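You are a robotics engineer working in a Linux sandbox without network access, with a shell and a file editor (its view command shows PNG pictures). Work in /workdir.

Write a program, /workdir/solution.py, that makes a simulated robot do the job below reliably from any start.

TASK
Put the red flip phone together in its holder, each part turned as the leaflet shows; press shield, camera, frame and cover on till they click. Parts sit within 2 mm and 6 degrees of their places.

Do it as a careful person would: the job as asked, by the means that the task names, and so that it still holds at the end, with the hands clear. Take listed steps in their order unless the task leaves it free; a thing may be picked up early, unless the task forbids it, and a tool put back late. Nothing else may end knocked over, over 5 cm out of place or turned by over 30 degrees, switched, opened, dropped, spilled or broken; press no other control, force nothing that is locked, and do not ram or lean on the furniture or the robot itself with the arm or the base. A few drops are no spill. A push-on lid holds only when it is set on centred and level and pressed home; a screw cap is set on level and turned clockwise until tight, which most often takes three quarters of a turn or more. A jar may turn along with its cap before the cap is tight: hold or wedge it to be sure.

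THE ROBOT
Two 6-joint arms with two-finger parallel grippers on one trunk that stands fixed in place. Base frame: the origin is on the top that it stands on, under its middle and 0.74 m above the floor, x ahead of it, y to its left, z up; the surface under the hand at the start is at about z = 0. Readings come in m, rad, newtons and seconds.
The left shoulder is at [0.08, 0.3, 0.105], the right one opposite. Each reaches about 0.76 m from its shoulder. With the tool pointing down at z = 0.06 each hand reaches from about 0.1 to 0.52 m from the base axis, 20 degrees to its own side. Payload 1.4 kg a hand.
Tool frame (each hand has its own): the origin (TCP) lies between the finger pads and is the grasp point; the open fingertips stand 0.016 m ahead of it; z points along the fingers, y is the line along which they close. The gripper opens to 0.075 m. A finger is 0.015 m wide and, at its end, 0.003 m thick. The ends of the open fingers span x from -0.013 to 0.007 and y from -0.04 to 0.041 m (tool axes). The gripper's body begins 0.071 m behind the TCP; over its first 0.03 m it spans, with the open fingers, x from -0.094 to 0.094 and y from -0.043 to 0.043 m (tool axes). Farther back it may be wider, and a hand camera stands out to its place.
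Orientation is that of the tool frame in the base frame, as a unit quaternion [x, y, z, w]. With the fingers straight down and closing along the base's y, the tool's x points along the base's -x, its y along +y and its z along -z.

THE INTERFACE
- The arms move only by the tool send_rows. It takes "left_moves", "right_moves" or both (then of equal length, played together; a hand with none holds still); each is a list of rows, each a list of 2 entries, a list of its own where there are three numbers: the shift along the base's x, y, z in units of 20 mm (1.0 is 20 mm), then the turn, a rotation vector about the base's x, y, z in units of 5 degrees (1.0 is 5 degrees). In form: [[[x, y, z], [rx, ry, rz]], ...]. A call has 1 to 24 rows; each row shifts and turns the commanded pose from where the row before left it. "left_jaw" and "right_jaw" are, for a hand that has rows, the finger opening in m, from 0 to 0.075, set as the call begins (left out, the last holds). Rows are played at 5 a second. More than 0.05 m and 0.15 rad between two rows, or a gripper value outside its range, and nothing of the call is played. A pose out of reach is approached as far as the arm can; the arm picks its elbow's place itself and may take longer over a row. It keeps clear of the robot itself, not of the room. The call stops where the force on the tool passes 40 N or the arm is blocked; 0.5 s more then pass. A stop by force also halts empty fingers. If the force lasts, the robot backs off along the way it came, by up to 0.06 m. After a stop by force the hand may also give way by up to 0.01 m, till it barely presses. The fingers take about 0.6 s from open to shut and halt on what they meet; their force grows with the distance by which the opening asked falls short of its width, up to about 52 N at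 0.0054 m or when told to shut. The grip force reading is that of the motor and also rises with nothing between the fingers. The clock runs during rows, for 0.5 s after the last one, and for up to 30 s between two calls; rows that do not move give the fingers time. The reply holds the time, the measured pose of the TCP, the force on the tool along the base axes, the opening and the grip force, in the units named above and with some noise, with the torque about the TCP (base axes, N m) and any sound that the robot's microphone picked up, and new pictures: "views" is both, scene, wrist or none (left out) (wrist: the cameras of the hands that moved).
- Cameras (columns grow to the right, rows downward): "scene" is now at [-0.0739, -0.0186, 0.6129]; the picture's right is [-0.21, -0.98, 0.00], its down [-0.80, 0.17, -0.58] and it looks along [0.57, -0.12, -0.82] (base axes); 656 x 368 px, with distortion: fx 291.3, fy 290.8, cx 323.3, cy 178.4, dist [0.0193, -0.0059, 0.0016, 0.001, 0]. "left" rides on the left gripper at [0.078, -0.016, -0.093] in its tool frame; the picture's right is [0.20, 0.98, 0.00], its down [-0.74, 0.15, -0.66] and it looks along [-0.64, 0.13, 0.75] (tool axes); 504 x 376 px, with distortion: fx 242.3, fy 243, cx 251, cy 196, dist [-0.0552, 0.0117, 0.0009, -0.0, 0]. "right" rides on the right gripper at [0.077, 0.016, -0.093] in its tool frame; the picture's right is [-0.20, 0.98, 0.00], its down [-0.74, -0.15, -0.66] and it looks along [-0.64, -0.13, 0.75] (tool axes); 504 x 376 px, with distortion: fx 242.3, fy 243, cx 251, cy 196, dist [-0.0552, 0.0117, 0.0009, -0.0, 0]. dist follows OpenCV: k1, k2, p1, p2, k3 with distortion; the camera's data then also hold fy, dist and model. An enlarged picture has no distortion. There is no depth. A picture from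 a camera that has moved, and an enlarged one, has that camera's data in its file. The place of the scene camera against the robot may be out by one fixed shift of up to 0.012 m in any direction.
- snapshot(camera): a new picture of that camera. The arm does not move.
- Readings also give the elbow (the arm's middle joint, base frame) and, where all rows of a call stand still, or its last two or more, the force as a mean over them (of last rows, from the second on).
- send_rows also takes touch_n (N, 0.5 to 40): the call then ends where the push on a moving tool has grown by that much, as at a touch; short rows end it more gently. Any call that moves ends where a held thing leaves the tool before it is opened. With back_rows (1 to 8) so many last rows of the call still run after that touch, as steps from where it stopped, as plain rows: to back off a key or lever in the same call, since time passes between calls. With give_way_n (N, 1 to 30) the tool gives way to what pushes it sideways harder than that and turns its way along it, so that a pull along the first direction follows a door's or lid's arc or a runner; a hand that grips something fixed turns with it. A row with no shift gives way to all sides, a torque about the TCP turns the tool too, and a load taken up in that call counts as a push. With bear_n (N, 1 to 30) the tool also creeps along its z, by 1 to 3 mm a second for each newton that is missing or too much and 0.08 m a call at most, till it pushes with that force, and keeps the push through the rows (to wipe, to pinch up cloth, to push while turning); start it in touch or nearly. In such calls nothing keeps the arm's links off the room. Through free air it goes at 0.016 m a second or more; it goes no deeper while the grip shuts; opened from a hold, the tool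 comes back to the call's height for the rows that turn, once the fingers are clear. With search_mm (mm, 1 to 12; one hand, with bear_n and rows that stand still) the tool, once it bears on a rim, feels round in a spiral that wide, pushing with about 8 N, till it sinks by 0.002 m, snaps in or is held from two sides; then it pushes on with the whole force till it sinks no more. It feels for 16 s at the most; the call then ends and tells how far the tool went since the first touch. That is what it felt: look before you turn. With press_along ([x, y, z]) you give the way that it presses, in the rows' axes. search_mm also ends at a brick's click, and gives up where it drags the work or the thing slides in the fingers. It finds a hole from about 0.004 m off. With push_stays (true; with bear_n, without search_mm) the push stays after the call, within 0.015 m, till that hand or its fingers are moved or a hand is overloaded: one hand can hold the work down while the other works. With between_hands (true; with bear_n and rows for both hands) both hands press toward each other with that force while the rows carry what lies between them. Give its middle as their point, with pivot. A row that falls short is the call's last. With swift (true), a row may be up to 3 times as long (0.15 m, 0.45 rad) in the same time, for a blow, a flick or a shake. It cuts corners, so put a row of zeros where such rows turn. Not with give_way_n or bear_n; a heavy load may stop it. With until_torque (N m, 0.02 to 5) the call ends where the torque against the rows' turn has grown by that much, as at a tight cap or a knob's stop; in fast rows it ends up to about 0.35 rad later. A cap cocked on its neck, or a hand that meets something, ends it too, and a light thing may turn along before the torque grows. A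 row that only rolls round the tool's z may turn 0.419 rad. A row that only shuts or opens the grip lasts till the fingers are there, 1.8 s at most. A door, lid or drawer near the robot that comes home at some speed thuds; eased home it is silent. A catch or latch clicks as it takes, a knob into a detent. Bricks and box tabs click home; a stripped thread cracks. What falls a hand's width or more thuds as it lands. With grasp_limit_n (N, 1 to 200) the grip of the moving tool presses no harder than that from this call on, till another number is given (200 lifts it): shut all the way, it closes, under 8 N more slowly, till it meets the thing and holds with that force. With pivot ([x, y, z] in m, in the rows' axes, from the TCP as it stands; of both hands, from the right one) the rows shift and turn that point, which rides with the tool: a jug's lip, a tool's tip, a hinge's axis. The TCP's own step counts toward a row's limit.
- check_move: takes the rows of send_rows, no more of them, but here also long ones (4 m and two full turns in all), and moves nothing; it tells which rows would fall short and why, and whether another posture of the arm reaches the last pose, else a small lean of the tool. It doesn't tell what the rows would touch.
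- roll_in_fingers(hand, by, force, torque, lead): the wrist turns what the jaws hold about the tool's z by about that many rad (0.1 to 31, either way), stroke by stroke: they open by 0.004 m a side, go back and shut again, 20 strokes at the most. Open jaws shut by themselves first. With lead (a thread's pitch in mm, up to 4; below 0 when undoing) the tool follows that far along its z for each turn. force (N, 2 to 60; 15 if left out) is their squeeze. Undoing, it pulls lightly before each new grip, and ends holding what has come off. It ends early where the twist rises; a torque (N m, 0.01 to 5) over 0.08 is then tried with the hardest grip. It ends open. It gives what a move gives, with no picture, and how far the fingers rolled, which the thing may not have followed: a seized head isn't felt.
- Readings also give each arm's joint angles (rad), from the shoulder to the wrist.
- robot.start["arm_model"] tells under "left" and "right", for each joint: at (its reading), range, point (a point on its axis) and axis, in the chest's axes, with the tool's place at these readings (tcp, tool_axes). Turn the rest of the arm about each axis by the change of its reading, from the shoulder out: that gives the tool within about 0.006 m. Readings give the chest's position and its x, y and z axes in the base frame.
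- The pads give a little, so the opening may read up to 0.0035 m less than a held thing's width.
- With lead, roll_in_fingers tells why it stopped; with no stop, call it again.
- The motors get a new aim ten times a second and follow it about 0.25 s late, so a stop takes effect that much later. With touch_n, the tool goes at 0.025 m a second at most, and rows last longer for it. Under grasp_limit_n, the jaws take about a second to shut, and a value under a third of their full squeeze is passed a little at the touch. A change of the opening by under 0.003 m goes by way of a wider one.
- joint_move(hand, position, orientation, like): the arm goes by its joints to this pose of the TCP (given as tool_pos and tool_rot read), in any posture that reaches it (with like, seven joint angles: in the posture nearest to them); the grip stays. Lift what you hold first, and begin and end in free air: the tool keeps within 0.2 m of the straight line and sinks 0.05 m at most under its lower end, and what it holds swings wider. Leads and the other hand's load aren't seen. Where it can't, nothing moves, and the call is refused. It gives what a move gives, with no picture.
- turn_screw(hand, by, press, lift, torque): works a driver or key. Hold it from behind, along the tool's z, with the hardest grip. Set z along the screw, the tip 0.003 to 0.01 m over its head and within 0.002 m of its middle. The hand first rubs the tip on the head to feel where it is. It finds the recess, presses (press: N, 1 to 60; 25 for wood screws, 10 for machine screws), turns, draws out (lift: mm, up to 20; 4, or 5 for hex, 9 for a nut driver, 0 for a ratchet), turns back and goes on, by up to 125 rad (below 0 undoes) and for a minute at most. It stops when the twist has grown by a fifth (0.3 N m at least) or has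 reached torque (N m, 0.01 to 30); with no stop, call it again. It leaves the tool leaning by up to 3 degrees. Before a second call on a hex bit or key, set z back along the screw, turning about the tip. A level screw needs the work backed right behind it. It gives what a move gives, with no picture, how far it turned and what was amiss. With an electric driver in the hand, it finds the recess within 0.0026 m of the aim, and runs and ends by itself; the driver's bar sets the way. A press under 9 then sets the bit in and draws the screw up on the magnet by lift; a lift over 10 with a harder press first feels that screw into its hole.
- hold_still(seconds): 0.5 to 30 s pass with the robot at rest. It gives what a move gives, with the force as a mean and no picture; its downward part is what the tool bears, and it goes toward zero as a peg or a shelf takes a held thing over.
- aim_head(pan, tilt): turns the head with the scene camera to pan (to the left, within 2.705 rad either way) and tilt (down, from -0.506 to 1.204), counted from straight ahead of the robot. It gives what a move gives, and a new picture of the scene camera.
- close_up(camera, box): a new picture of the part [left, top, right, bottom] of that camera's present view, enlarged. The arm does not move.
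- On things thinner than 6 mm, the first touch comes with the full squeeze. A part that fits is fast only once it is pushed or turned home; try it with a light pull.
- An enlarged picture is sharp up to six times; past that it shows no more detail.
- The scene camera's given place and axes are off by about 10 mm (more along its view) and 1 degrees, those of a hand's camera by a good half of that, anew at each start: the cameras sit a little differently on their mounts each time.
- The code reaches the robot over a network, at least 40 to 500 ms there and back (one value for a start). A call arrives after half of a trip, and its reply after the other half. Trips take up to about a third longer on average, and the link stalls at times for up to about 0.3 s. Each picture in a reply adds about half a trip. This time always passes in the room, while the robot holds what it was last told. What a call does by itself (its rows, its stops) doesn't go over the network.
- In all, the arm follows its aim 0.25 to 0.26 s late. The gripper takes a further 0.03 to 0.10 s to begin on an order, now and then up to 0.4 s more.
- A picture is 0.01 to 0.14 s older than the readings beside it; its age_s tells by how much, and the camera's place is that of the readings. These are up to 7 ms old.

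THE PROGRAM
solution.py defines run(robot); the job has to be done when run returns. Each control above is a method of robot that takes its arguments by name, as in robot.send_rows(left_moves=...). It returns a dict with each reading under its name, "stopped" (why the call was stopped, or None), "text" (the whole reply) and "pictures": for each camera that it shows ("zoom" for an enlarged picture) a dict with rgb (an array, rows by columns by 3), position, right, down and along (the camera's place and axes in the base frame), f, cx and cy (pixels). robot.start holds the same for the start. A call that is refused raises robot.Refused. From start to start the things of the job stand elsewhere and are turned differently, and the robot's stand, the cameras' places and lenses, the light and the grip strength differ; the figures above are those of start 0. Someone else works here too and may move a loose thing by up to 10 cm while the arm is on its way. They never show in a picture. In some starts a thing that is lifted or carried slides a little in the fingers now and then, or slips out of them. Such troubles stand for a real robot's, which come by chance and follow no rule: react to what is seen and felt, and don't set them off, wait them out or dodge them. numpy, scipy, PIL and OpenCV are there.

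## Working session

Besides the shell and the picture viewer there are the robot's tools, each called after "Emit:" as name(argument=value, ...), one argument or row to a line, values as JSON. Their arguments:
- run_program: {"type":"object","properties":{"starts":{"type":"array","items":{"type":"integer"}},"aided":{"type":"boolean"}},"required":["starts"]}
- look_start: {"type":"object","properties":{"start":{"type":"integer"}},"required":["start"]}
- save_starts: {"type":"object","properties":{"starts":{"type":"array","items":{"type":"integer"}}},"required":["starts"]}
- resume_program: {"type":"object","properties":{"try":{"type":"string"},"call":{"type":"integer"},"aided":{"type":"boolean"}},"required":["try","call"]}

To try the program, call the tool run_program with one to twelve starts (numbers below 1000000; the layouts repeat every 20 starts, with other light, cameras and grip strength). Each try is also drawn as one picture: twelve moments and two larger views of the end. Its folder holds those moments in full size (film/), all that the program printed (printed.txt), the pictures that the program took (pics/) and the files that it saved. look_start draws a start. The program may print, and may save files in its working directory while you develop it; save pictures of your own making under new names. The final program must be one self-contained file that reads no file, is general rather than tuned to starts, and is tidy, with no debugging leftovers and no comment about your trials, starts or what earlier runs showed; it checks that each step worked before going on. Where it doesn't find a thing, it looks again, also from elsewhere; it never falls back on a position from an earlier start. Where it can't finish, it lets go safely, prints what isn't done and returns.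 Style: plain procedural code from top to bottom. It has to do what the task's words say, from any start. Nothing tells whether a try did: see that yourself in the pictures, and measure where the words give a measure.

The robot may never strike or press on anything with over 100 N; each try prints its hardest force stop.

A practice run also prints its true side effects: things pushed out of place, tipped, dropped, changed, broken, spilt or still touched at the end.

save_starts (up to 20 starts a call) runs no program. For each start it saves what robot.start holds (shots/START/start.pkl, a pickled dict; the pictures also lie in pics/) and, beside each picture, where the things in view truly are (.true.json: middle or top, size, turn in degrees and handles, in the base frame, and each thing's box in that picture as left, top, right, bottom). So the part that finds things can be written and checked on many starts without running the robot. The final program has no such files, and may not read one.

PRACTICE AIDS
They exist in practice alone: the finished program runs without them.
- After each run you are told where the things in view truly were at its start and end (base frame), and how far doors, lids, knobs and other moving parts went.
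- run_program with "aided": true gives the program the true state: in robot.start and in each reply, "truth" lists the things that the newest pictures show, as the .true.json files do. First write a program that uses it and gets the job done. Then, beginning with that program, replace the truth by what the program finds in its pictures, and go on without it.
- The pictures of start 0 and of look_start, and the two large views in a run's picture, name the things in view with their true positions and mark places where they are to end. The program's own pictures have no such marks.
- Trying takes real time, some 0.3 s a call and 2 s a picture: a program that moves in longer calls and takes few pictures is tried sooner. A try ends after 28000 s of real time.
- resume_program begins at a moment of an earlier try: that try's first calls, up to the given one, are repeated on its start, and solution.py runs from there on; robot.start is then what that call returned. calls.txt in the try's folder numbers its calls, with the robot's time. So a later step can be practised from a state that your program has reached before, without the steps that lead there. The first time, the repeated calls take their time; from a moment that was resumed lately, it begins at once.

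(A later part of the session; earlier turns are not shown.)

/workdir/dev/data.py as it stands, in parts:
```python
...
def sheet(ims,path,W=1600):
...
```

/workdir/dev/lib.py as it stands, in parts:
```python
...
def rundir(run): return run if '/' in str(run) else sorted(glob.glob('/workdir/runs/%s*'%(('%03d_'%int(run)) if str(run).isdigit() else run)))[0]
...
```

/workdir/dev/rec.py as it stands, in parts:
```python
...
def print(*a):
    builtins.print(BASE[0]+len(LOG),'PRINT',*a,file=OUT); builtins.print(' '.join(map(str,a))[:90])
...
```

Emit:
run_program(
  starts=[264,265,266,267,268,269,270,271,272,273,274,275],
)

```text
start 264: the program ran to its end; ended at 912 s after 581 calls; force stops 0; side effects: none; picture: runs/051_start264/film.png
truly, at the start (base frame, m): flip phone housing middle [0.223, -0.001, 0.007], turned 9.0 degrees; key mat middle [0.401, 0.201, 0.015], turned -72.0 degrees; circuit board middle [0.376, 0.277, 0.015], turned -72.0 degrees; sim card middle [0.436, -0.149, 0.013], turned -106.0 degrees; ringer middle [0.422, -0.197, 0.015], turned -106.0 degrees; flat battery middle [0.406, -0.254, 0.016], turned -106.0 degrees; shield can middle [0.462, -0.06, 0.014], turned -106.0 degrees; camera module middle [0.448, -0.106, 0.016], turned -106.0 degrees; middle frame middle [0.246, -0.309, 0.005], turned 22.0 degrees; battery cover middle [0.35, 0.357, 0.015], turned -72.0 degrees; wide parts rest middle [0.376, 0.277, 0.007], turned -72.0 degrees; narrow parts rest middle [0.433, -0.16, 0.007], turned -106.0 degrees; case hood middle [0.41, 0.565, 0.04], turned -90.0 degrees; leaflet middle [0.616, 0.0, 0.133], turned -92.0 degrees; board rest middle [0.46, 0.675, 0.007], turned -90.0 degrees; contact plate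 middle [0.35, 0.685, 0.007], turned -90.0 degrees
truly, at the end (base frame, m): flip phone housing middle [0.373, 0.03, 0.017], turned -90.0 degrees; key mat middle [0.357, 0.03, 0.02], turned -90.0 degrees; circuit board middle [0.371, 0.03, 0.024], turned -90.0 degrees; camera module middle [0.411, 0.017, 0.026], turned -90.0 degrees; middle frame middle [0.37, 0.03, 0.026], turned -90.0 degrees; battery cover middle [0.37, 0.03, 0.03], turned -91.0 degrees; wide parts rest middle [0.376, 0.277, 0.007], turned -72.0 degrees; case hood middle [0.41, 0.565, 0.04], turned -90.0 degrees; narrow parts rest middle [0.433, -0.16, 0.007], turned -106.0 degrees; usb board middle [0.46, 0.675, 0.02], turned -90.0 degrees; board rest middle [0.46, 0.675, 0.007], turned -90.0 degrees
The phone is put together.

start 265: the program ran to its end; ended at 874 s after 575 calls; force stops 0; side effects: none; picture: runs/051_start265/film.png
truly, at the start (base frame, m): flip phone housing middle [0.201, 0.073, 0.007], turned -92.0 degrees; key mat middle [0.359, 0.13, 0.015], turned -94.0 degrees; circuit board middle [0.364, 0.21, 0.015], turned -94.0 degrees; sim card middle [0.402, -0.22, 0.013], turned -89.0 degrees; ringer middle [0.402, -0.27, 0.015], turned -89.0 degrees; flat battery middle [0.403, -0.329, 0.016], turned -89.0 degrees; shield can middle [0.401, -0.127, 0.014], turned -89.0 degrees; camera module middle [0.401, -0.175, 0.016], turned -89.0 degrees; middle frame middle [0.273, -0.26, 0.005], turned 89.0 degrees; battery cover middle [0.37, 0.294, 0.015], turned -94.0 degrees; narrow parts rest middle [0.402, -0.231, 0.007], turned -89.0 degrees; wide parts rest middle [0.364, 0.21, 0.007], turned -94.0 degrees; case hood middle [0.36,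 0.515, 0.04], turned -90.0 degrees; leaflet middle [0.568, 0.001, 0.133], turned -89.0 degrees; usb board middle [0.41, 0.625, 0.02], turned -90.0 degrees; board rest middle [0.41, 0.625, 0.007], turned -90.0 degrees
truly, at the end (base frame, m): flip phone housing middle [0.323, -0.021, 0.017], turned -90.0 degrees; key mat middle [0.307, -0.021, 0.02], turned -90.0 degrees; circuit board middle [0.32, -0.021, 0.024], turned -90.0 degrees; camera module middle [0.36, -0.034, 0.026], turned -90.0 degrees; middle frame middle [0.321, -0.02, 0.026], turned -90.0 degrees; battery cover middle [0.321, -0.02, 0.03], turned -90.0 degrees; case hood middle [0.36, 0.515, 0.04], turned -90.0 degrees; wide parts rest middle [0.364, 0.21, 0.007], turned -94.0 degrees; narrow parts rest middle [0.402, -0.231, 0.007], turned -89.0 degrees; usb board middle [0.41, 0.625, 0.02], turned -90.0 degrees; board rest middle [0.41, 0.625, 0.007], turned -90.0 degrees
frame: the frame is no longer where it was
The phone is put together.

start 266: the program ran to its end; ended at 791 s after 539 calls; force stops 0; side effects: none; picture: runs/051_start266/film.png
truly, at the start (base frame, m): flip phone housing middle [0.146, 0.069, 0.007], turned 121.0 degrees; key mat middle [0.349, 0.199, 0.015], turned -82.0 degrees; circuit board middle [0.338, 0.278, 0.015], turned -82.0 degrees; sim card middle [0.383, -0.115, 0.013], turned -85.0 degrees; ringer middle [0.388, -0.164, 0.015], turned -85.0 degrees; flat battery middle [0.393, -0.223, 0.016], turned -85.0 degrees; shield can middle [0.374, -0.022, 0.014], turned -85.0 degrees; middle frame middle [0.276, -0.074, 0.005], turned 176.0 degrees; battery cover middle [0.326, 0.361, 0.015], turned -82.0 degrees; wide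 parts rest middle [0.338, 0.278, 0.007], turned -82.0 degrees; narrow parts rest middle [0.384, -0.125, 0.007], turned -85.0 degrees; leaflet middle [0.569, 0.059, 0.133], turned -92.0 degrees; case hood middle [0.36, 0.615, 0.04], turned -90.0 degrees; usb board middle [0.41, 0.725, 0.02], turned -90.0 degrees; board rest middle [0.41, 0.725, 0.007], turned -90.0 degrees
truly, at the end (base frame, m): flip phone housing middle [0.323, 0.08, 0.017], turned -90.0 degrees; key mat middle [0.307, 0.079, 0.02], turned -90.0 degrees; circuit board middle [0.32, 0.079, 0.024], turned -90.0 degrees; camera module middle [0.36, 0.067, 0.026], turned -91.0 degrees; middle frame middle [0.32, 0.08, 0.026], turned -90.0 degrees; battery cover middle [0.32, 0.08, 0.03], turned -90.0 degrees; wide parts rest middle [0.338, 0.278, 0.007], turned -82.0 degrees; case hood middle [0.36, 0.615, 0.04], turned -90.0 degrees; narrow parts rest middle [0.384, -0.125, 0.007], turned -85.0 degrees; leaflet middle [0.569, 0.059, 0.133], turned -92.0 degrees
The phone is put together.

start 267: the program ran to its end; ended at 913 s after 634 calls; force stops 0; side effects: none; picture: runs/051_start267/film.png
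truly, at the start (base frame, m): flip phone housing middle [0.229, 0.044, 0.007], turned 37.0 degrees; key mat middle [0.314, 0.19, 0.015], turned -87.0 degrees; circuit board middle [0.31, 0.27, 0.015], turned -87.0 degrees; sim card middle [0.447, -0.221, 0.013], turned -98.0 degrees; ringer middle [0.44, -0.27, 0.015], turned -98.0 degrees; flat battery middle [0.432, -0.329, 0.016], turned -98.0 degrees; shield can middle [0.46, -0.129, 0.014], turned -98.0 degrees; camera module middle [0.453, -0.176, 0.016], turned -98.0 degrees; middle frame middle [0.307, -0.21, 0.005], turned -107.0 degrees; battery cover middle [0.305, 0.354, 0.015], turned -87.0 degrees; narrow parts rest middle [0.446, -0.232, 0.007], turned -98.0 degrees; wide parts rest middle [0.31, 0.27, 0.007], turned -87.0 degrees; case hood middle [0.41, 0.565, 0.04], turned -90.0 degrees; leaflet middle [0.626, 0.081, 0.133], turned -91.0 degrees; contact plate middle [0.35, 0.685, 0.007], turned -90.0 degrees
truly, at the end (base frame, m): flip phone housing middle [0.373, 0.029, 0.017], turned -90.0 degrees; key mat middle [0.356, 0.029, 0.02], turned -90.0 degrees; circuit board middle [0.37, 0.03, 0.024], turned -90.0 degrees; camera module middle [0.41, 0.017, 0.026], turned -90.0 degrees; middle frame middle [0.37, 0.03, 0.026], turned -90.0 degrees; battery cover middle [0.37, 0.03, 0.03], turned -90.0 degrees; wide parts rest middle [0.31, 0.27, 0.007], turned -87.0 degrees; narrow parts rest middle [0.446, -0.232, 0.007], turned -98.0 degrees; case hood middle [0.41, 0.565, 0.04], turned -90.0 degrees; leaflet middle [0.626, 0.081, 0.133], turned -91.0 degrees
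The phone is put together.

start 268: the program ran to its end; ended at 952 s after 651 calls; force stops 0; side effects: none; picture: runs/051_start268/film.png
truly, at the start (base frame, m): flip phone housing middle [0.224, -0.007, 0.007], turned -28.0 degrees; key mat middle [0.226, 0.202, 0.015], turned -123.0 degrees; circuit board middle [0.269, 0.269, 0.015], turned -123.0 degrees; sim card middle [0.409, -0.127, 0.013], turned -110.0 degrees; ringer middle [0.392, -0.173, 0.015], turned -110.0 degrees; flat battery middle [0.372, -0.229, 0.016], turned -110.0 degrees; shield can middle [0.441, -0.039, 0.014], turned -110.0 degrees; camera module middle [0.424, -0.084, 0.016], turned -110.0 degrees; middle frame middle [0.258, -0.23, 0.005], turned 63.0 degrees; battery cover middle [0.315, 0.34, 0.015], turned -123.0 degrees; wide parts rest middle [0.269, 0.269, 0.007], turned -123.0 degrees; narrow parts rest middle [0.405, -0.137, 0.007], turned -110.0 degrees; leaflet middle [0.615, 0.11, 0.133], turned -89.0 degrees; case hood middle [0.41, 0.615, 0.04], turned -90.0 degrees
truly, at the end (base frame, m): flip phone housing middle [0.373, 0.08, 0.017], turned -90.0 degrees; circuit board middle [0.37, 0.079, 0.024], turned -90.0 degrees; camera module middle [0.41, 0.066, 0.026], turned -91.0 degrees; middle frame middle [0.37, 0.08, 0.026], turned -90.0 degrees; battery cover middle [0.37, 0.08, 0.03], turned -90.0 degrees; wide parts rest middle [0.269, 0.269, 0.007], turned -123.0 degrees; narrow parts rest middle [0.405, -0.137, 0.007], turned -110.0 degrees; case hood middle [0.41, 0.615, 0.04], turned -90.0 degrees; leaflet middle [0.615, 0.11, 0.133], turned -89.0 degrees; usb board middle [0.46, 0.725, 0.02], turned -90.0 degrees;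 board rest middle [0.46, 0.725, 0.007], turned -90.0 degrees
key mat: stopped in row 3 (left hand): the held thing left the tool; the commanded pose is now the measured one
The phone is put together.

start 269: the program ran to its end; ended at 863 s after 580 calls; force stops 0; side effects: none; picture: runs/051_start269/film.png
truly, at the start (base frame, m): flip phone housing middle [0.228, -0.077, 0.007], turned -72.0 degrees; key mat middle [0.368, 0.145, 0.015], turned -64.0 degrees; circuit board middle [0.332, 0.217, 0.015], turned -64.0 degrees; sim card middle [0.434, -0.24, 0.013], turned -100.0 degrees; ringer middle [0.425, -0.289, 0.015], turned -100.0 degrees; flat battery middle [0.414, -0.347, 0.016], turned -100.0 degrees; shield can middle [0.451, -0.148, 0.014], turned -100.0 degrees; camera module middle [0.442, -0.195, 0.016], turned -100.0 degrees; middle frame middle [0.249, -0.214, 0.005], turned -104.0 degrees; battery cover middle [0.295, 0.292, 0.015], turned -64.0 degrees; narrow parts rest middle [0.432, -0.25, 0.007], turned -100.0 degrees; wide parts rest middle [0.332, 0.217, 0.007], turned -64.0 degrees; case hood middle [0.41, 0.515, 0.04], turned -90.0 degrees; leaflet middle [0.617, -0.047, 0.133], turned -90.0 degrees
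truly, at the end (base frame, m): flip phone housing middle [0.373, -0.021, 0.017], turned -90.0 degrees; key mat middle [0.357, -0.021, 0.02], turned -90.0 degrees; circuit board middle [0.371, -0.021, 0.024], turned -90.0 degrees; camera module middle [0.411, -0.034, 0.026], turned -90.0 degrees; middle frame middle [0.371, -0.02, 0.026], turned -90.0 degrees; battery cover middle [0.371, -0.02, 0.03], turned -90.0 degrees; wide parts rest middle [0.332, 0.217, 0.007], turned -64.0 degrees; case hood middle [0.41, 0.515, 0.04], turned -90.0 degrees; narrow parts rest middle [0.432, -0.25, 0.007], turned -100.0 degrees; contact plate middle [0.35, 0.635, 0.007], turned -90.0 degrees; usb board middle [0.46, 0.625, 0.02], turned -90.0 degrees; board rest middle [0.46, 0.625, 0.007], turned -90.0 degrees
The phone is put together.

start 270: the program ran to its end; ended at 1153 s after 643 calls; force stops 0; side effects: none; picture: runs/051_start270/film.png
truly, at the start (base frame, m): flip phone housing middle [0.192, -0.162, 0.007], turned 34.0 degrees; key mat middle [0.298, 0.168, 0.015], turned -63.0 degrees; circuit board middle [0.262, 0.239, 0.015], turned -63.0 degrees; sim card middle [0.362, -0.153, 0.013], turned -83.0 degrees; ringer middle [0.369, -0.202, 0.015], turned -83.0 degrees; flat battery middle [0.376, -0.261, 0.016], turned -83.0 degrees; shield can middle [0.351, -0.061, 0.014], turned -83.0 degrees; camera module middle [0.357, -0.108, 0.016], turned -83.0 degrees; middle frame middle [0.393, -0.355, 0.005], turned 112.0 degrees; battery cover middle [0.223, 0.314, 0.015], turned -63.0 degrees; narrow parts rest middle [0.364, -0.164, 0.007], turned -83.0 degrees; wide parts rest middle [0.262, 0.239, 0.007], turned -63.0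 degrees; case hood middle [0.31, 0.565, 0.04], turned -90.0 degrees; leaflet middle [0.529, 0.03, 0.133], turned -90.0 degrees; usb board middle [0.36, 0.675, 0.02], turned -90.0 degrees; board rest middle [0.36, 0.675, 0.007], turned -90.0 degrees
truly, at the end (base frame, m): flip phone housing middle [0.273, 0.029, 0.017], turned -90.0 degrees; key mat middle [0.256, 0.029, 0.02], turned -90.0 degrees; camera module middle [0.31, 0.016, 0.026], turned -89.0 degrees; middle frame middle [0.27, 0.03, 0.026], turned -90.0 degrees; battery cover middle [0.27, 0.03, 0.03], turned -90.0 degrees; wide parts rest middle [0.262, 0.239, 0.007], turned -63.0 degrees; case hood middle [0.31, 0.565, 0.04], turned -90.0 degrees; narrow parts rest middle [0.364, -0.164, 0.007], turned -83.0 degrees; leaflet middle [0.529, 0.03, 0.133], turned -90.0 degrees
The phone is put together.

start 271: the program ran to its end; ended at 1834 s after 1047 calls; force stops 0; side effects: none; picture: runs/051_start271/film.png
truly, at the start (base frame, m): flip phone housing middle [0.283, -0.091, 0.007], turned -14.0 degrees; key mat middle [0.315, 0.161, 0.015], turned -68.0 degrees; circuit board middle [0.285, 0.235, 0.015], turned -68.0 degrees; sim card middle [0.454, -0.181, 0.013], turned -83.0 degrees; ringer middle [0.46, -0.231, 0.015], turned -83.0 degrees; flat battery middle [0.467, -0.289, 0.016], turned -83.0 degrees; shield can middle [0.443, -0.089, 0.014], turned -83.0 degrees; camera module middle [0.449, -0.136, 0.016], turned -83.0 degrees; middle frame middle [0.294, -0.299, 0.005], turned 68.0 degrees; battery cover middle [0.253, 0.313, 0.015], turned -68.0 degrees; narrow parts rest middle [0.456, -0.192, 0.007], turned -83.0 degrees; wide parts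 rest middle [0.285, 0.235, 0.007], turned -68.0 degrees; case hood middle [0.41, 0.565, 0.04], turned -90.0 degrees; leaflet middle [0.629, 0.03, 0.133], turned -90.0 degrees; contact plate middle [0.35, 0.685, 0.007], turned -90.0 degrees
truly, at the end (base frame, m): flip phone housing middle [0.373, 0.03, 0.017], turned -90.0 degrees; circuit board middle [0.37, 0.03, 0.024], turned -90.0 degrees; sim card middle [0.332, -0.165, 0.0], turned -90.0 degrees; ringer middle [0.461, -0.231, 0.015], turned -83.0 degrees; flat battery middle [0.467, -0.289, 0.016], turned -83.0 degrees; shield can middle [0.392, 0.036, 0.024], turned -92.0 degrees; middle frame middle [0.294, -0.299, 0.005], turned 68.0 degrees; battery cover middle [0.253, 0.313, 0.015], turned -68.0 degrees; wide parts rest middle [0.285, 0.235, 0.007], turned -68.0 degrees; case hood middle [0.41, 0.565, 0.04], turned -90.0 degrees; narrow parts rest middle [0.456, -0.192, 0.007], turned -83.0 degrees; usb board middle [0.46, 0.675, 0.02], turned -90.0 degrees; board rest middle [0.46, 0.675, 0.007], turned -90.0 degrees
sim: stopped in row 5 (right hand): the held thing left the tool; the commanded pose is now the measured one
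sim: the fingers have not shut on the sim
sim: the fingers do not get round the sim
sim: the sim is not in the hand as it was
sim: the sim is not to be found within reach
sim: the sim is not to be found within reach
sim: the sim is not to be found within reach
sim: the sim is not to be found within reach
sim: the sim is not to be found within reach
sim: the sim is not to be found within reach
sim: the sim is not to be found within reach
sim: the sim is not to be found within reach
sim: the sim is not to be found within reach
sim: the sim is not to be found within reach
sim: the sim is not to be found within reach
sim: the sim is not to be found within reach
sim: the sim is not to be found within reach
sim: the sim is not to be found within reach
sim: the sim is not to be found within reach
the sim could not be fitted
Not fitted: sim, frame, ringer, battery, cover

start 272: the program ran to its end; ended at 874 s after 569 calls; force stops 0; side effects: none; picture: runs/051_start272/film.png
truly, at the start (base frame, m): flip phone housing middle [0.245, 0.123, 0.007], turned -10.0 degrees; key mat middle [0.398, 0.154, 0.015], turned -100.0 degrees; circuit board middle [0.411, 0.233, 0.015], turned -100.0 degrees; sim card middle [0.463, -0.175, 0.013], turned -89.0 degrees; ringer middle [0.463, -0.225, 0.015], turned -89.0 degrees; flat battery middle [0.464, -0.284, 0.016], turned -89.0 degrees; shield can middle [0.462, -0.082, 0.014], turned -89.0 degrees; camera module middle [0.462, -0.13, 0.016], turned -89.0 degrees; middle frame middle [0.252, -0.299, 0.005], turned 2.0 degrees; battery cover middle [0.425, 0.316, 0.015], turned -100.0 degrees; wide parts rest middle [0.411, 0.233, 0.007], turned -100.0 degrees; narrow parts rest middle [0.463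, -0.186, 0.007], turned -89.0 degrees; case hood middle [0.41, 0.565, 0.04], turned -90.0 degrees; leaflet middle [0.612, 0.037, 0.133], turned -91.0 degrees; contact plate middle [0.35, 0.685, 0.007], turned -90.0 degrees
truly, at the end (base frame, m): flip phone housing middle [0.373, 0.03, 0.017], turned -90.0 degrees; key mat middle [0.357, 0.03, 0.02], turned -90.0 degrees; circuit board middle [0.371, 0.03, 0.024], turned -90.0 degrees; camera module middle [0.411, 0.017, 0.026], turned -91.0 degrees; middle frame middle [0.37, 0.03, 0.026], turned -90.0 degrees; battery cover middle [0.37, 0.03, 0.03], turned -90.0 degrees; wide parts rest middle [0.411, 0.233, 0.007], turned -100.0 degrees; case hood middle [0.41, 0.565, 0.04], turned -90.0 degrees; narrow parts rest middle [0.463, -0.186, 0.007], turned -89.0 degrees; usb board middle [0.46, 0.675, 0.02], turned -90.0 degrees; board rest middle [0.46, 0.675, 0.007], turned -90.0 degrees
The phone is put together.

start 273: the program ran to its end; ended at 988 s after 576 calls; force stops 0; side effects: none; picture: runs/051_start273/film.png
truly, at the start (base frame, m): flip phone housing middle [0.288, -0.138, 0.007], turned -70.0 degrees; key mat middle [0.305, 0.186, 0.015], turned -84.0 degrees; circuit board middle [0.296, 0.266, 0.015], turned -84.0 degrees; sim card middle [0.425, -0.191, 0.013], turned -90.0 degrees; ringer middle [0.426, -0.241, 0.015], turned -90.0 degrees; flat battery middle [0.426, -0.3, 0.016], turned -90.0 degrees; shield can middle [0.424, -0.098, 0.014], turned -90.0 degrees; camera module middle [0.425, -0.146, 0.016], turned -90.0 degrees; middle frame middle [0.214, 0.041, 0.005], turned -162.0 degrees; battery cover middle [0.287, 0.349, 0.015], turned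 -84.0 degrees; narrow parts rest middle [0.425, -0.202, 0.007], turned -90.0 degrees; wide parts rest middle [0.296, 0.266, 0.007], turned -84.0 degrees; case hood middle [0.41, 0.565, 0.04], turned -90.0 degrees; leaflet middle [0.622, 0.016, 0.133], turned -89.0 degrees; board rest middle [0.46, 0.675, 0.007], turned -90.0 degrees; contact plate middle [0.35, 0.685, 0.007], turned -90.0 degrees
truly, at the end (base frame, m): flip phone housing middle [0.373, 0.03, 0.017], turned -90.0 degrees; circuit board middle [0.37, 0.03, 0.024], turned -90.0 degrees; camera module middle [0.41, 0.017, 0.026], turned -91.0 degrees; middle frame middle [0.37, 0.03, 0.026], turned -90.0 degrees; battery cover middle [0.37, 0.03, 0.03], turned -90.0 degrees; wide parts rest middle [0.296, 0.266, 0.007], turned -84.0 degrees; narrow parts rest middle [0.425, -0.202, 0.007], turned -90.0 degrees; case hood middle [0.41, 0.565, 0.04], turned -90.0 degrees; usb board middle [0.46, 0.675, 0.02], turned -90.0 degrees; board rest middle [0.46, 0.675, 0.007], turned -90.0 degrees
The phone is put together.

start 274: the program ran to its end; ended at 1098 s after 607 calls; force stops 0; side effects: none; picture: runs/051_start274/film.png
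truly, at the start (base frame, m): flip phone housing middle [0.285, -0.026, 0.007], turned 179.0 degrees; key mat middle [0.382, 0.223, 0.015], turned -54.0 degrees; circuit board middle [0.334, 0.288, 0.015], turned -54.0 degrees; sim card middle [0.439, -0.135, 0.013], turned -83.0 degrees; ringer middle [0.445, -0.184, 0.015], turned -83.0 degrees; flat battery middle [0.453, -0.243, 0.016], turned -83.0 degrees; shield can middle [0.427, -0.042, 0.014], turned -83.0 degrees; camera module middle [0.433, -0.09, 0.016], turned -83.0 degrees; middle frame middle [0.276, -0.203, 0.005], turned 103.0 degrees; battery cover middle [0.285, 0.355, 0.015], turned -54.0 degrees; wide parts rest middle [0.334, 0.288, 0.007], turned -54.0 degrees; narrow parts rest middle [0.44, -0.146, 0.007], turned -83.0 degrees; leaflet middle [0.614, 0.068, 0.133], turned -88.0 degrees; case hood middle [0.41, 0.615, 0.04], turned -90.0 degrees; usb board middle [0.46, 0.725, 0.02], turned -90.0 degrees; board rest middle [0.46, 0.725, 0.007], turned -90.0 degrees
truly, at the end (base frame, m): flip phone housing middle [0.373, 0.08, 0.017], turned -90.0 degrees; key mat middle [0.356, 0.08, 0.02], turned -90.0 degrees; circuit board middle [0.371, 0.08, 0.024], turned -90.0 degrees; camera module middle [0.411, 0.067, 0.026], turned -90.0 degrees; middle frame middle [0.37, 0.08, 0.026], turned -90.0 degrees; battery cover middle [0.37, 0.08, 0.03], turned -90.0 degrees; wide parts rest middle [0.334, 0.288, 0.007], turned -54.0 degrees; narrow parts rest middle [0.44, -0.146, 0.007], turned -83.0 degrees; case hood middle [0.41, 0.615, 0.04], turned -90.0 degrees; usb board middle [0.46, 0.725, 0.02], turned -90.0 degrees; leaflet middle [0.614, 0.068, 0.133], turned -88.0 degrees
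The phone is put together.

start 275: the program ran to its end; ended at 1059 s after 669 calls; force stops 0; side effects: none; picture: runs/051_start275/film.png
truly, at the start (base frame, m): flip phone housing middle [0.297, -0.131, 0.007], turned 100.0 degrees; key mat middle [0.365, 0.23, 0.015], turned -101.0 degrees; circuit board middle [0.381, 0.309, 0.015], turned -101.0 degrees; sim card middle [0.466, -0.099, 0.013], turned -89.0 degrees; ringer middle [0.466, -0.149, 0.015], turned -89.0 degrees; flat battery middle [0.466, -0.208, 0.016], turned -89.0 degrees; shield can middle [0.465, -0.006, 0.014], turned -89.0 degrees; camera module middle [0.465, -0.054, 0.016], turned -89.0 degrees; middle frame middle [0.188, 0.012, 0.005], turned -60.0 degrees; battery cover middle [0.397, 0.391, 0.015], turned -101.0 degrees; wide parts rest middle [0.381, 0.309, 0.007], turned -101.0 degrees; narrow parts rest middle [0.466, -0.11, 0.007], turned -89.0 degrees; leaflet middle [0.616, 0.143, 0.133], turned -88.0 degrees; case hood middle [0.41, 0.615, 0.04], turned -90.0 degrees
truly, at the end (base frame, m): flip phone housing middle [0.373, 0.079, 0.017], turned -90.0 degrees; key mat middle [0.356, 0.079, 0.02], turned -90.0 degrees; circuit board middle [0.37, 0.08, 0.024], turned -90.0 degrees; camera module middle [0.41, 0.067, 0.026], turned -93.0 degrees; middle frame middle [0.371, 0.08, 0.026], turned -90.0 degrees; battery cover middle [0.371, 0.08, 0.03], turned -90.0 degrees; wide parts rest middle [0.381, 0.309, 0.007], turned -101.0 degrees; case hood middle [0.41, 0.615, 0.04], turned -90.0 degrees; narrow parts rest middle [0.466, -0.11, 0.007], turned -89.0 degrees; leaflet middle [0.616, 0.143, 0.133], turned -88.0 degrees; usb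 board middle [0.46, 0.725, 0.02], turned -90.0 degrees; board rest middle [0.46, 0.725, 0.007], turned -90.0 degrees
camera: the fingers have not shut on the camera
ringer: the arm fell short
ringer: the arm fell short
The phone is put together.
```

```bash
cd /workdir; ls runs/051_start271 runs/051_start271/film; ls runs/051_start271/pics | wc -l; ls runs/051_start271/pics | tail -5; grep -n "left the tool" runs/051_start271/calls.txt | head; cat dev/x19.py
```

```text
runs/051_start271:
calls.txt
film
film.png
pics
printed.txt
solution.py

runs/051_start271/film:
00_0s.png
01_137s.png
02_278s.png
03_644s.png
04_891s.png
05_1106s.png
06_1267s.png
07_1428s.png
08_1535s.png
09_1645s.png
10_1727s.png
11_1834s.png
1306
994_zoom.png
995_zoom.json
995_zoom.png
999_zoom.json
999_zoom.png
from lib import *
# x19.py run size start:call ...   pictures at calls
def picfile(run,call):
    L=pickle.load(open(run+'/log.pkl','rb'))
    fs=sorted(glob.glob(run+'/pics/*zoom.png'),key=lambda f:int(os.path.basename(f).split('_')[0]))
    while 'zoom' not in L[call-1]['pictures']: call-=1
    return fs[L[call-1]['pictures']['zoom']['n']]
if __name__=='__main__':
  ims=[]; w=int(sys.argv[2])
  for a in sys.argv[3:]:
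    s,c=a.split(':'); run=rundir(sys.argv[1]+'_start'+s)
    if c.endswith('+'): c=[int(l.split()[0]) for l in open(run+'/out.txt') if l.split()[1:2]==['alone'] and int(l.split()[0])>int(c.rstrip('+'))][c.count('+')-1]
    im=cv2.imread(picfile(run,int(c)))[:,:,::-1]; k=w/max(im.shape[:2]); im=cv2.resize(im,None,fx=k,fy=k,interpolation=cv2.INTER_AREA); cv2.putText(im,'%s:%s'%(s,c),(3,12),0,0.45,(255,255,0)); ims.append(im)
  sheet(ims,'/workdir/tmp/a.png',1600)
```

View /workdir/runs/051_start271/film.png

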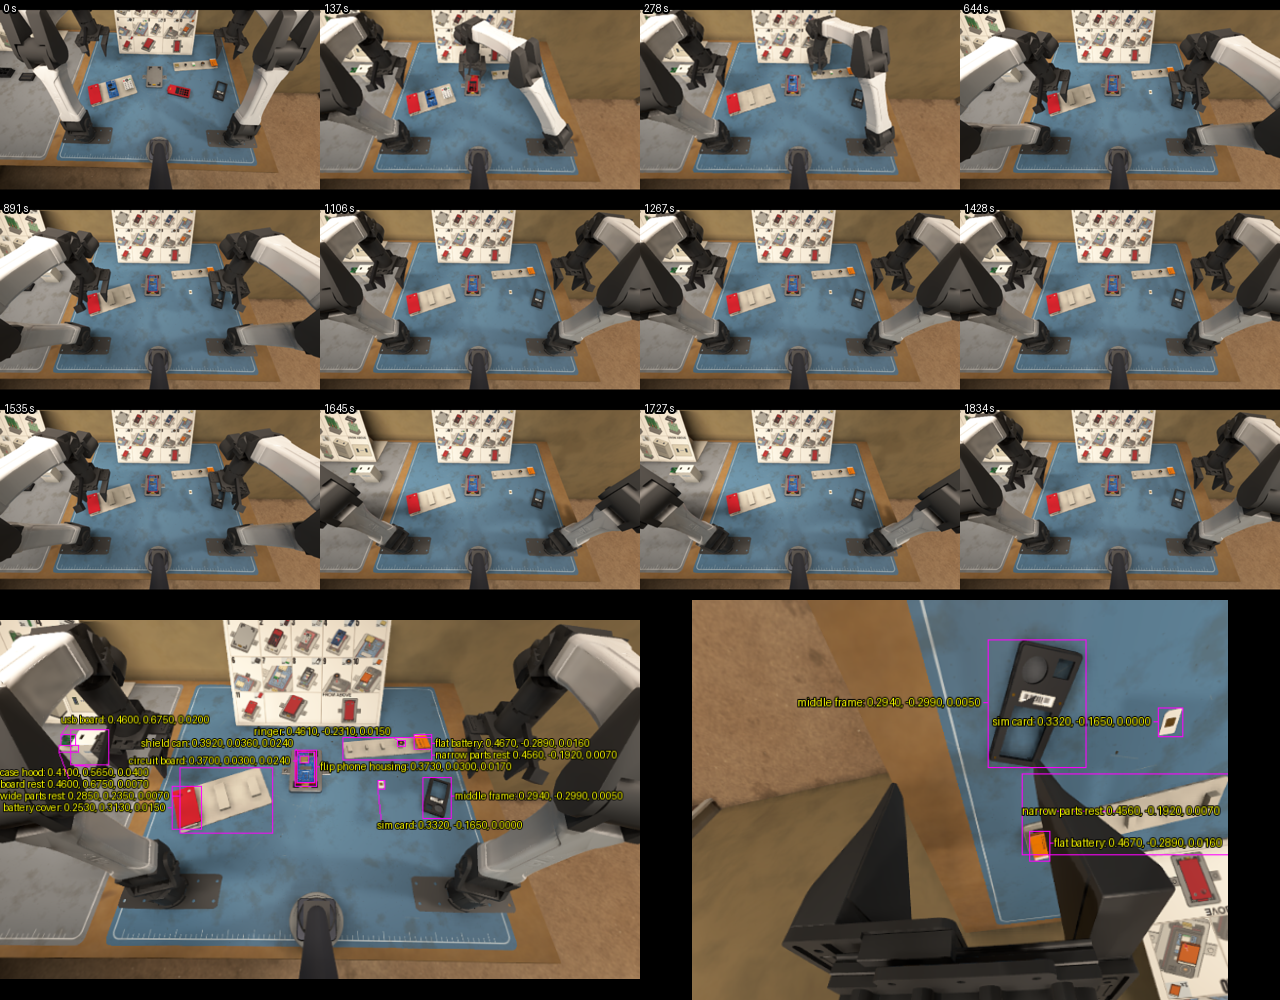

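```bash
cd /workdir && head -5 runs/051_start271/calls.txt; sed -n 290,300p runs/051_start271/calls.txt | cut -c1-200; grep -n '"sim"' -A12 src/30_models.py | head -50; cat dev/lib.py | head -40
```

```text
1 3.6 s send_rows
2 3.8 s close_up
3 4.0 s close_up
4 4.7 s close_up
5 4.9 s close_up
290 448.8 s send_rows
291 449.8 s send_rows
292 451.1 s send_rows
293 452.8 s send_rows
294 452.9 s close_up
295 456.5 s close_up
296 460.9 s send_rows
297 461.0 s close_up
298 464.6 s send_rows
299 467.7 s send_rows
300 467.8 s close_up
111:          "camera": camera_shape(), "sim": sim_shape(), "frame": frame_shape(), "ringer": ringer_shape(),
112-          "battery": battery_shape(), "cover": cover_shape()}
113-
114-# Where along its rest a part is laid out.
115-RESTS = {"wide rest": {"key mat": -80.2, "board": 0, "cover": 84.3},
116:         "narrow rest": {"shield": 103.9, "camera": 55.5, "sim": 10.3, "ringer": -39.9, "battery": -99.2}}
117-REST_HEIGHT = 13
118-
119-
120-def fingertip_shape():
121-    """The left fingertip's outline as its camera sees it: x toward the tip, y out from the pad."""
122-    tone = (-0.2, -0.4, -0.6)
123-    corners = [(-0.11, 1.15), (0, 1.5), (-0.04, 2), (-0.19, 2.45), (-0.6, 2.95), (-1.1, 3.22), (-3, 3.8)]
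124-    edges = np.vstack([line(a, b, 0, tone, step=0.15) for a, b in zip(corners, corners[1:])])
125-    edges[:, 2] = np.interp(edges[:, 0], [-3, -1.1, -0.6], [3.13, 0.39, 0])
126-    return np.vstack([edges, line((-0.48, 0.2), (-0.48, 0.75), 0, tone, step=0.15),
127-                      line((-3, 0), (-0.7, 0), 0, tone, step=0.25)])
128-
import sys,glob; sys.path.insert(0,'/workdir/dev')
from data import *
for f in sorted(glob.glob('/workdir/src/*.py')): exec(open(f).read())
np.set_printoptions(precision=2,suppress=True,linewidth=200)
def rectify(vs,T,z,L,W,s=8,grid=10):
    """image with x to the right, y up"""
    xs=np.arange(-L/2,L/2,1/s); ys=np.arange(W/2,-W/2,-1/s)
    X=np.stack(np.broadcast_arrays(xs[None],ys[:,None],z),-1); out=np.zeros(X.shape,np.uint8)
    for v in vs:
        uv=pixels(v,apply(inv(v['camera'])@T,X)); h,w=v['hidden'].shape
        ok=(uv>0).all(2)&(uv[...,0]<w-1)&(uv[...,1]<h-1)
        out[ok]=sample(v['image'],uv)[ok]
    if grid:
        for x in np.arange(-200,200,grid):
            if abs(x)<L/2: cv2.putText(out,str(x),(int((x+L/2)*s)-6,10),0,0.35,(255,255,0))
            if abs(x)<W/2: cv2.putText(out,str(x),(0,int((W/2-x)*s)+3),0,0.35,(255,255,0))
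            for y in np.arange(-200,200,grid): cv2.drawMarker(out,(int(round((x+L/2)*s)),int(round((W/2-y)*s))),(0,255,0),cv2.MARKER_CROSS,5)
    return out
def overlay(v,thing,T,im=None,k=1,reach=0.4):
    if im is None:
        im=v['image'].copy(); im[v['hidden']>0]=im[v['hidden']>0]*0.8+[40,0,40]
        im=cv2.resize(im.clip(0,255).astype(np.uint8),None,fx=k,fy=k,interpolation=cv2.INTER_CUBIC)
    e=visible(v,thing,T)
    if len(e):
        f,n,ok,sc=match_edges(v,e,T,reach); err,_=edge_errors(v,e,T,f,n)
        uv=pixels(v,apply(inv(v['camera'])@T,e[:,:3]))
        for p,o,r,s in zip(uv,ok,err,sc):
            cv2.circle(im,tuple(np.round(((p+0.5)*k-0.5)*16).astype(int).tolist()),14,(0,255,0) if o and abs(r)<max(1,0.2*s) else (255,0,255),-1,cv2.LINE_AA,4)
    return im
TRUE0={'housing':pose(221.3,80,0,-95),'mat':pose(397,161,13,-9),'board':pose(410,240,13,-9),'sim':pose(376,-192,13,1),'ringer':pose(377,-242,13,1),'battery':pose(378,-301,13,1),'shield':pose(374,-99,13,1),'camera':pose(375,-147,13,1),'frame':pose(123,-116,0,224),'cover':pose(423,323,13,-9),'holder':pose(370,30,0,0),'wide':pose(410,240,0,-9),'narrow':pose(376,-203,0,1)}
LONG={'housing':'flip phone housing','mat':'key mat','board':'circuit board','sim':'sim card','ringer':'ringer','battery':'flat battery','shield':'shield can','camera':'camera module','frame':'middle frame','cover':'battery cover','holder':'holder','wide':'wide parts rest','narrow':'narrow parts rest'}
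def model_views():
    V=views(load(6)); V={k:v for k,v in V.items() if not k.startswith(('flip','holder/left'))}
    V.update({k:v for k,v in views(load(7)).items() if not k.startswith(('step','fing','own','flip phone housing/right'))})
    return {k:[as_view(p) for p in v if 'dist' not in p] for k,v in V.items()}

def load_survey(run):
    v=pickle.load(open(run+'/survey.pkl','rb')); v['image']=cv2.imread(run+'/survey.png')[:,:,::-1].astype(np.float32); v['hidden']=np.zeros(v['image'].shape[:2],np.uint8); return v
def six(T):
    t=to_twist(T) if np.ndim(T)==2 else T
```

```bash
cd /workdir && grep -n "def sim_shape" -A10 src/30_models.py; python3 - <<'E'
import glob,os,json
fs=sorted(glob.glob('runs/051_start271/pics/*.png'),key=lambda f:int(os.path.basename(f).split('_')[0]))
print([os.path.basename(f) for f in fs[115:215]])
E
sed -n 300,400p runs/051_start271/calls.txt | tr '\n' ';' | sed 's/ s send_rows/ R/g; s/ s close_up/ C/g'
```

```text
67:def sim_shape():
68-    card = np.array([[12.6, 7.6], [-12.6, 7.6], [-12.6, -7.6], [9.5, -7.6], [12.6, -4.45]])
69-    return make_thing((25, 15, 0.8), [
70-        outline(card, 0.8, LIGHT, step=1), outline(rectangle(-8.39, 0, 6.94, 14.04), 0.8, GREEN, step=0.7)])
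71-
72-
73-def frame_shape():
74-    window = (0, 0.3, 0.8)
75-    return make_thing((106, 52, 9), [
76-        outline(rectangle(0, 0, 106, 52, 3.5), 0, BLACK, NEAR), outline(rectangle(0, 0, 106.7, 51.7, 3.5), 7.1, BLACK, FAR),
77-        outline(rectangle(14.02, 0, 9.23, 30.3), 9.27, LIGHT),
['220_zoom.png', '221_zoom.png', '223_zoom.png', '224_zoom.png', '226_zoom.png', '227_zoom.png', '229_zoom.png', '230_zoom.png', '235_zoom.png', '236_zoom.png', '238_zoom.png', '239_zoom.png', '242_zoom.png', '245_zoom.png', '247_zoom.png', '249_zoom.png', '254_zoom.png', '255_zoom.png', '258_zoom.png', '259_zoom.png', '261_zoom.png', '264_zoom.png', '266_zoom.png', '268_zoom.png', '271_zoom.png', '274_zoom.png', '276_zoom.png', '277_zoom.png', '279_zoom.png', '280_zoom.png', '282_zoom.png', '283_zoom.png', '285_zoom.png', '286_zoom.png', '291_zoom.png', '292_zoom.png', '294_zoom.png', '295_zoom.png', '298_zoom.png', '301_zoom.png', '303_zoom.png', '307_zoom.png', '308_zoom.png', '310_zoom.png', '311_zoom.png', '314_zoom.png', '318_zoom.png', '320_zoom.png', '323_zoom.png', '328_zoom.png', '329_zoom.png', '332_zoom.png', '335_zoom.png', '337_zoom.png', '339_zoom.png', '349_zoom.png', '350_zoom.png', '352_scene.png', '353_zoom.png', '354_zoom.png', '355_zoom.png', '356_zoom.png', '357_zoom.png', '358_zoom.png', '360_zoom.png', '361_zoom.png', '364_zoom.png', '367_zoom.png', '373_zoom.png', '374_zoom.png', '376_zoom.png', '379_zoom.png', '381_zoom.png', '386_zoom.png', '388_zoom.png', '390_zoom.png', '392_zoom.png', '399_zoom.png', '400_zoom.png', '418_zoom.png', '419_zoom.png', '421_scene.png', '422_zoom.png', '423_zoom.png', '424_zoom.png', '425_zoom.png', '426_zoom.png', '427_zoom.png', '429_zoom.png', '430_zoom.png', '432_zoom.png', '433_zoom.png', '436_scene.png', '437_zoom.png',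 '438_zoom.png', '439_zoom.png', '440_zoom.png', '441_zoom.png', '442_zoom.png', '445_zoom.png']
300 467.8 C;301 470.7 R;302 470.9 C;303 473.8 R;304 473.9 C;305 475.1 R;306 476.1 R;307 478.1 R;308 481.7 R;309 482.8 R;310 484.0 R;311 486.1 R;312 490.7 R;313 490.8 C;314 496.1 C;315 498.7 R;316 499.8 s aim_head;317 500.0 C;318 500.2 C;319 500.4 C;320 500.6 C;321 500.8 C;322 501.0 C;323 511.8 R;324 511.9 C;325 517.2 C;326 521.6 R;327 524.6 R;328 524.7 C;329 527.7 R;330 527.8 C;331 529.0 R;332 530.2 R;333 532.4 R;334 534.4 R;335 535.5 R;336 535.7 C;337 540.0 C;338 544.4 R;339 544.5 C;340 548.0 R;341 551.0 R;342 551.2 C;343 554.1 R;344 554.2 C;345 555.4 R;346 556.5 R;347 557.5 R;348 557.6 C;349 560.6 R;350 560.7 C;351 563.6 R;352 563.8 C;353 566.7 R;354 566.8 C;355 568.2 R;356 569.2 R;357 570.3 R;358 572.3 R;359 575.9 R;360 578.2 R;361 578.3 C;362 578.5 C;363 579.9 R;364 583.5 R;365 586.5 R;366 587.5 R;367 588.8 R;368 590.0 R;369 591.0 R;370 592.0 R;371 593.3 R;372 594.3 R;373 595.3 R;374 596.3 R;375 597.6 R;376 598.8 R;377 601.0 R;378 605.2 R;379 605.4 C;380 611.3 C;381 614.1 R;382 615.2 s aim_head;383 615.4 C;384 615.6 C;385 615.8 C;386 616.0 C;387 616.2 C;388 616.4 C;389 627.6 R;390 627.7 C;391 631.7 C;392 634.4 R;393 634.5 C;394 638.1 C;395 640.2 R;396 643.2 R;397 644.4 s aim_head;398 644.5 C;399 644.7 C;400 644.9 C;
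```

```bash
cd /workdir/dev && cat > x30.py <<'E'
from lib import *
# x30.py rundir size picnumbers...
run=rundir(sys.argv[1]); w=int(sys.argv[2]); ims=[]
for n in sys.argv[3:]:
    im=cv2.imread(glob.glob(run+'/pics/%03d_*.png'%int(n))[0])[:,:,::-1]; k=w/max(im.shape[:2]); im=cv2.resize(im,None,fx=k,fy=k,interpolation=cv2.INTER_AREA); cv2.putText(im,n,(3,12),0,0.45,(255,255,0)); ims.append(im)
sheet(ims,'/workdir/tmp/a.png',1500)
E
python3 x30.py 051_start271 290 328 339 349 360 361 367 373 374 381 392 399 418 419 430 433
```

```text
(no output)
```

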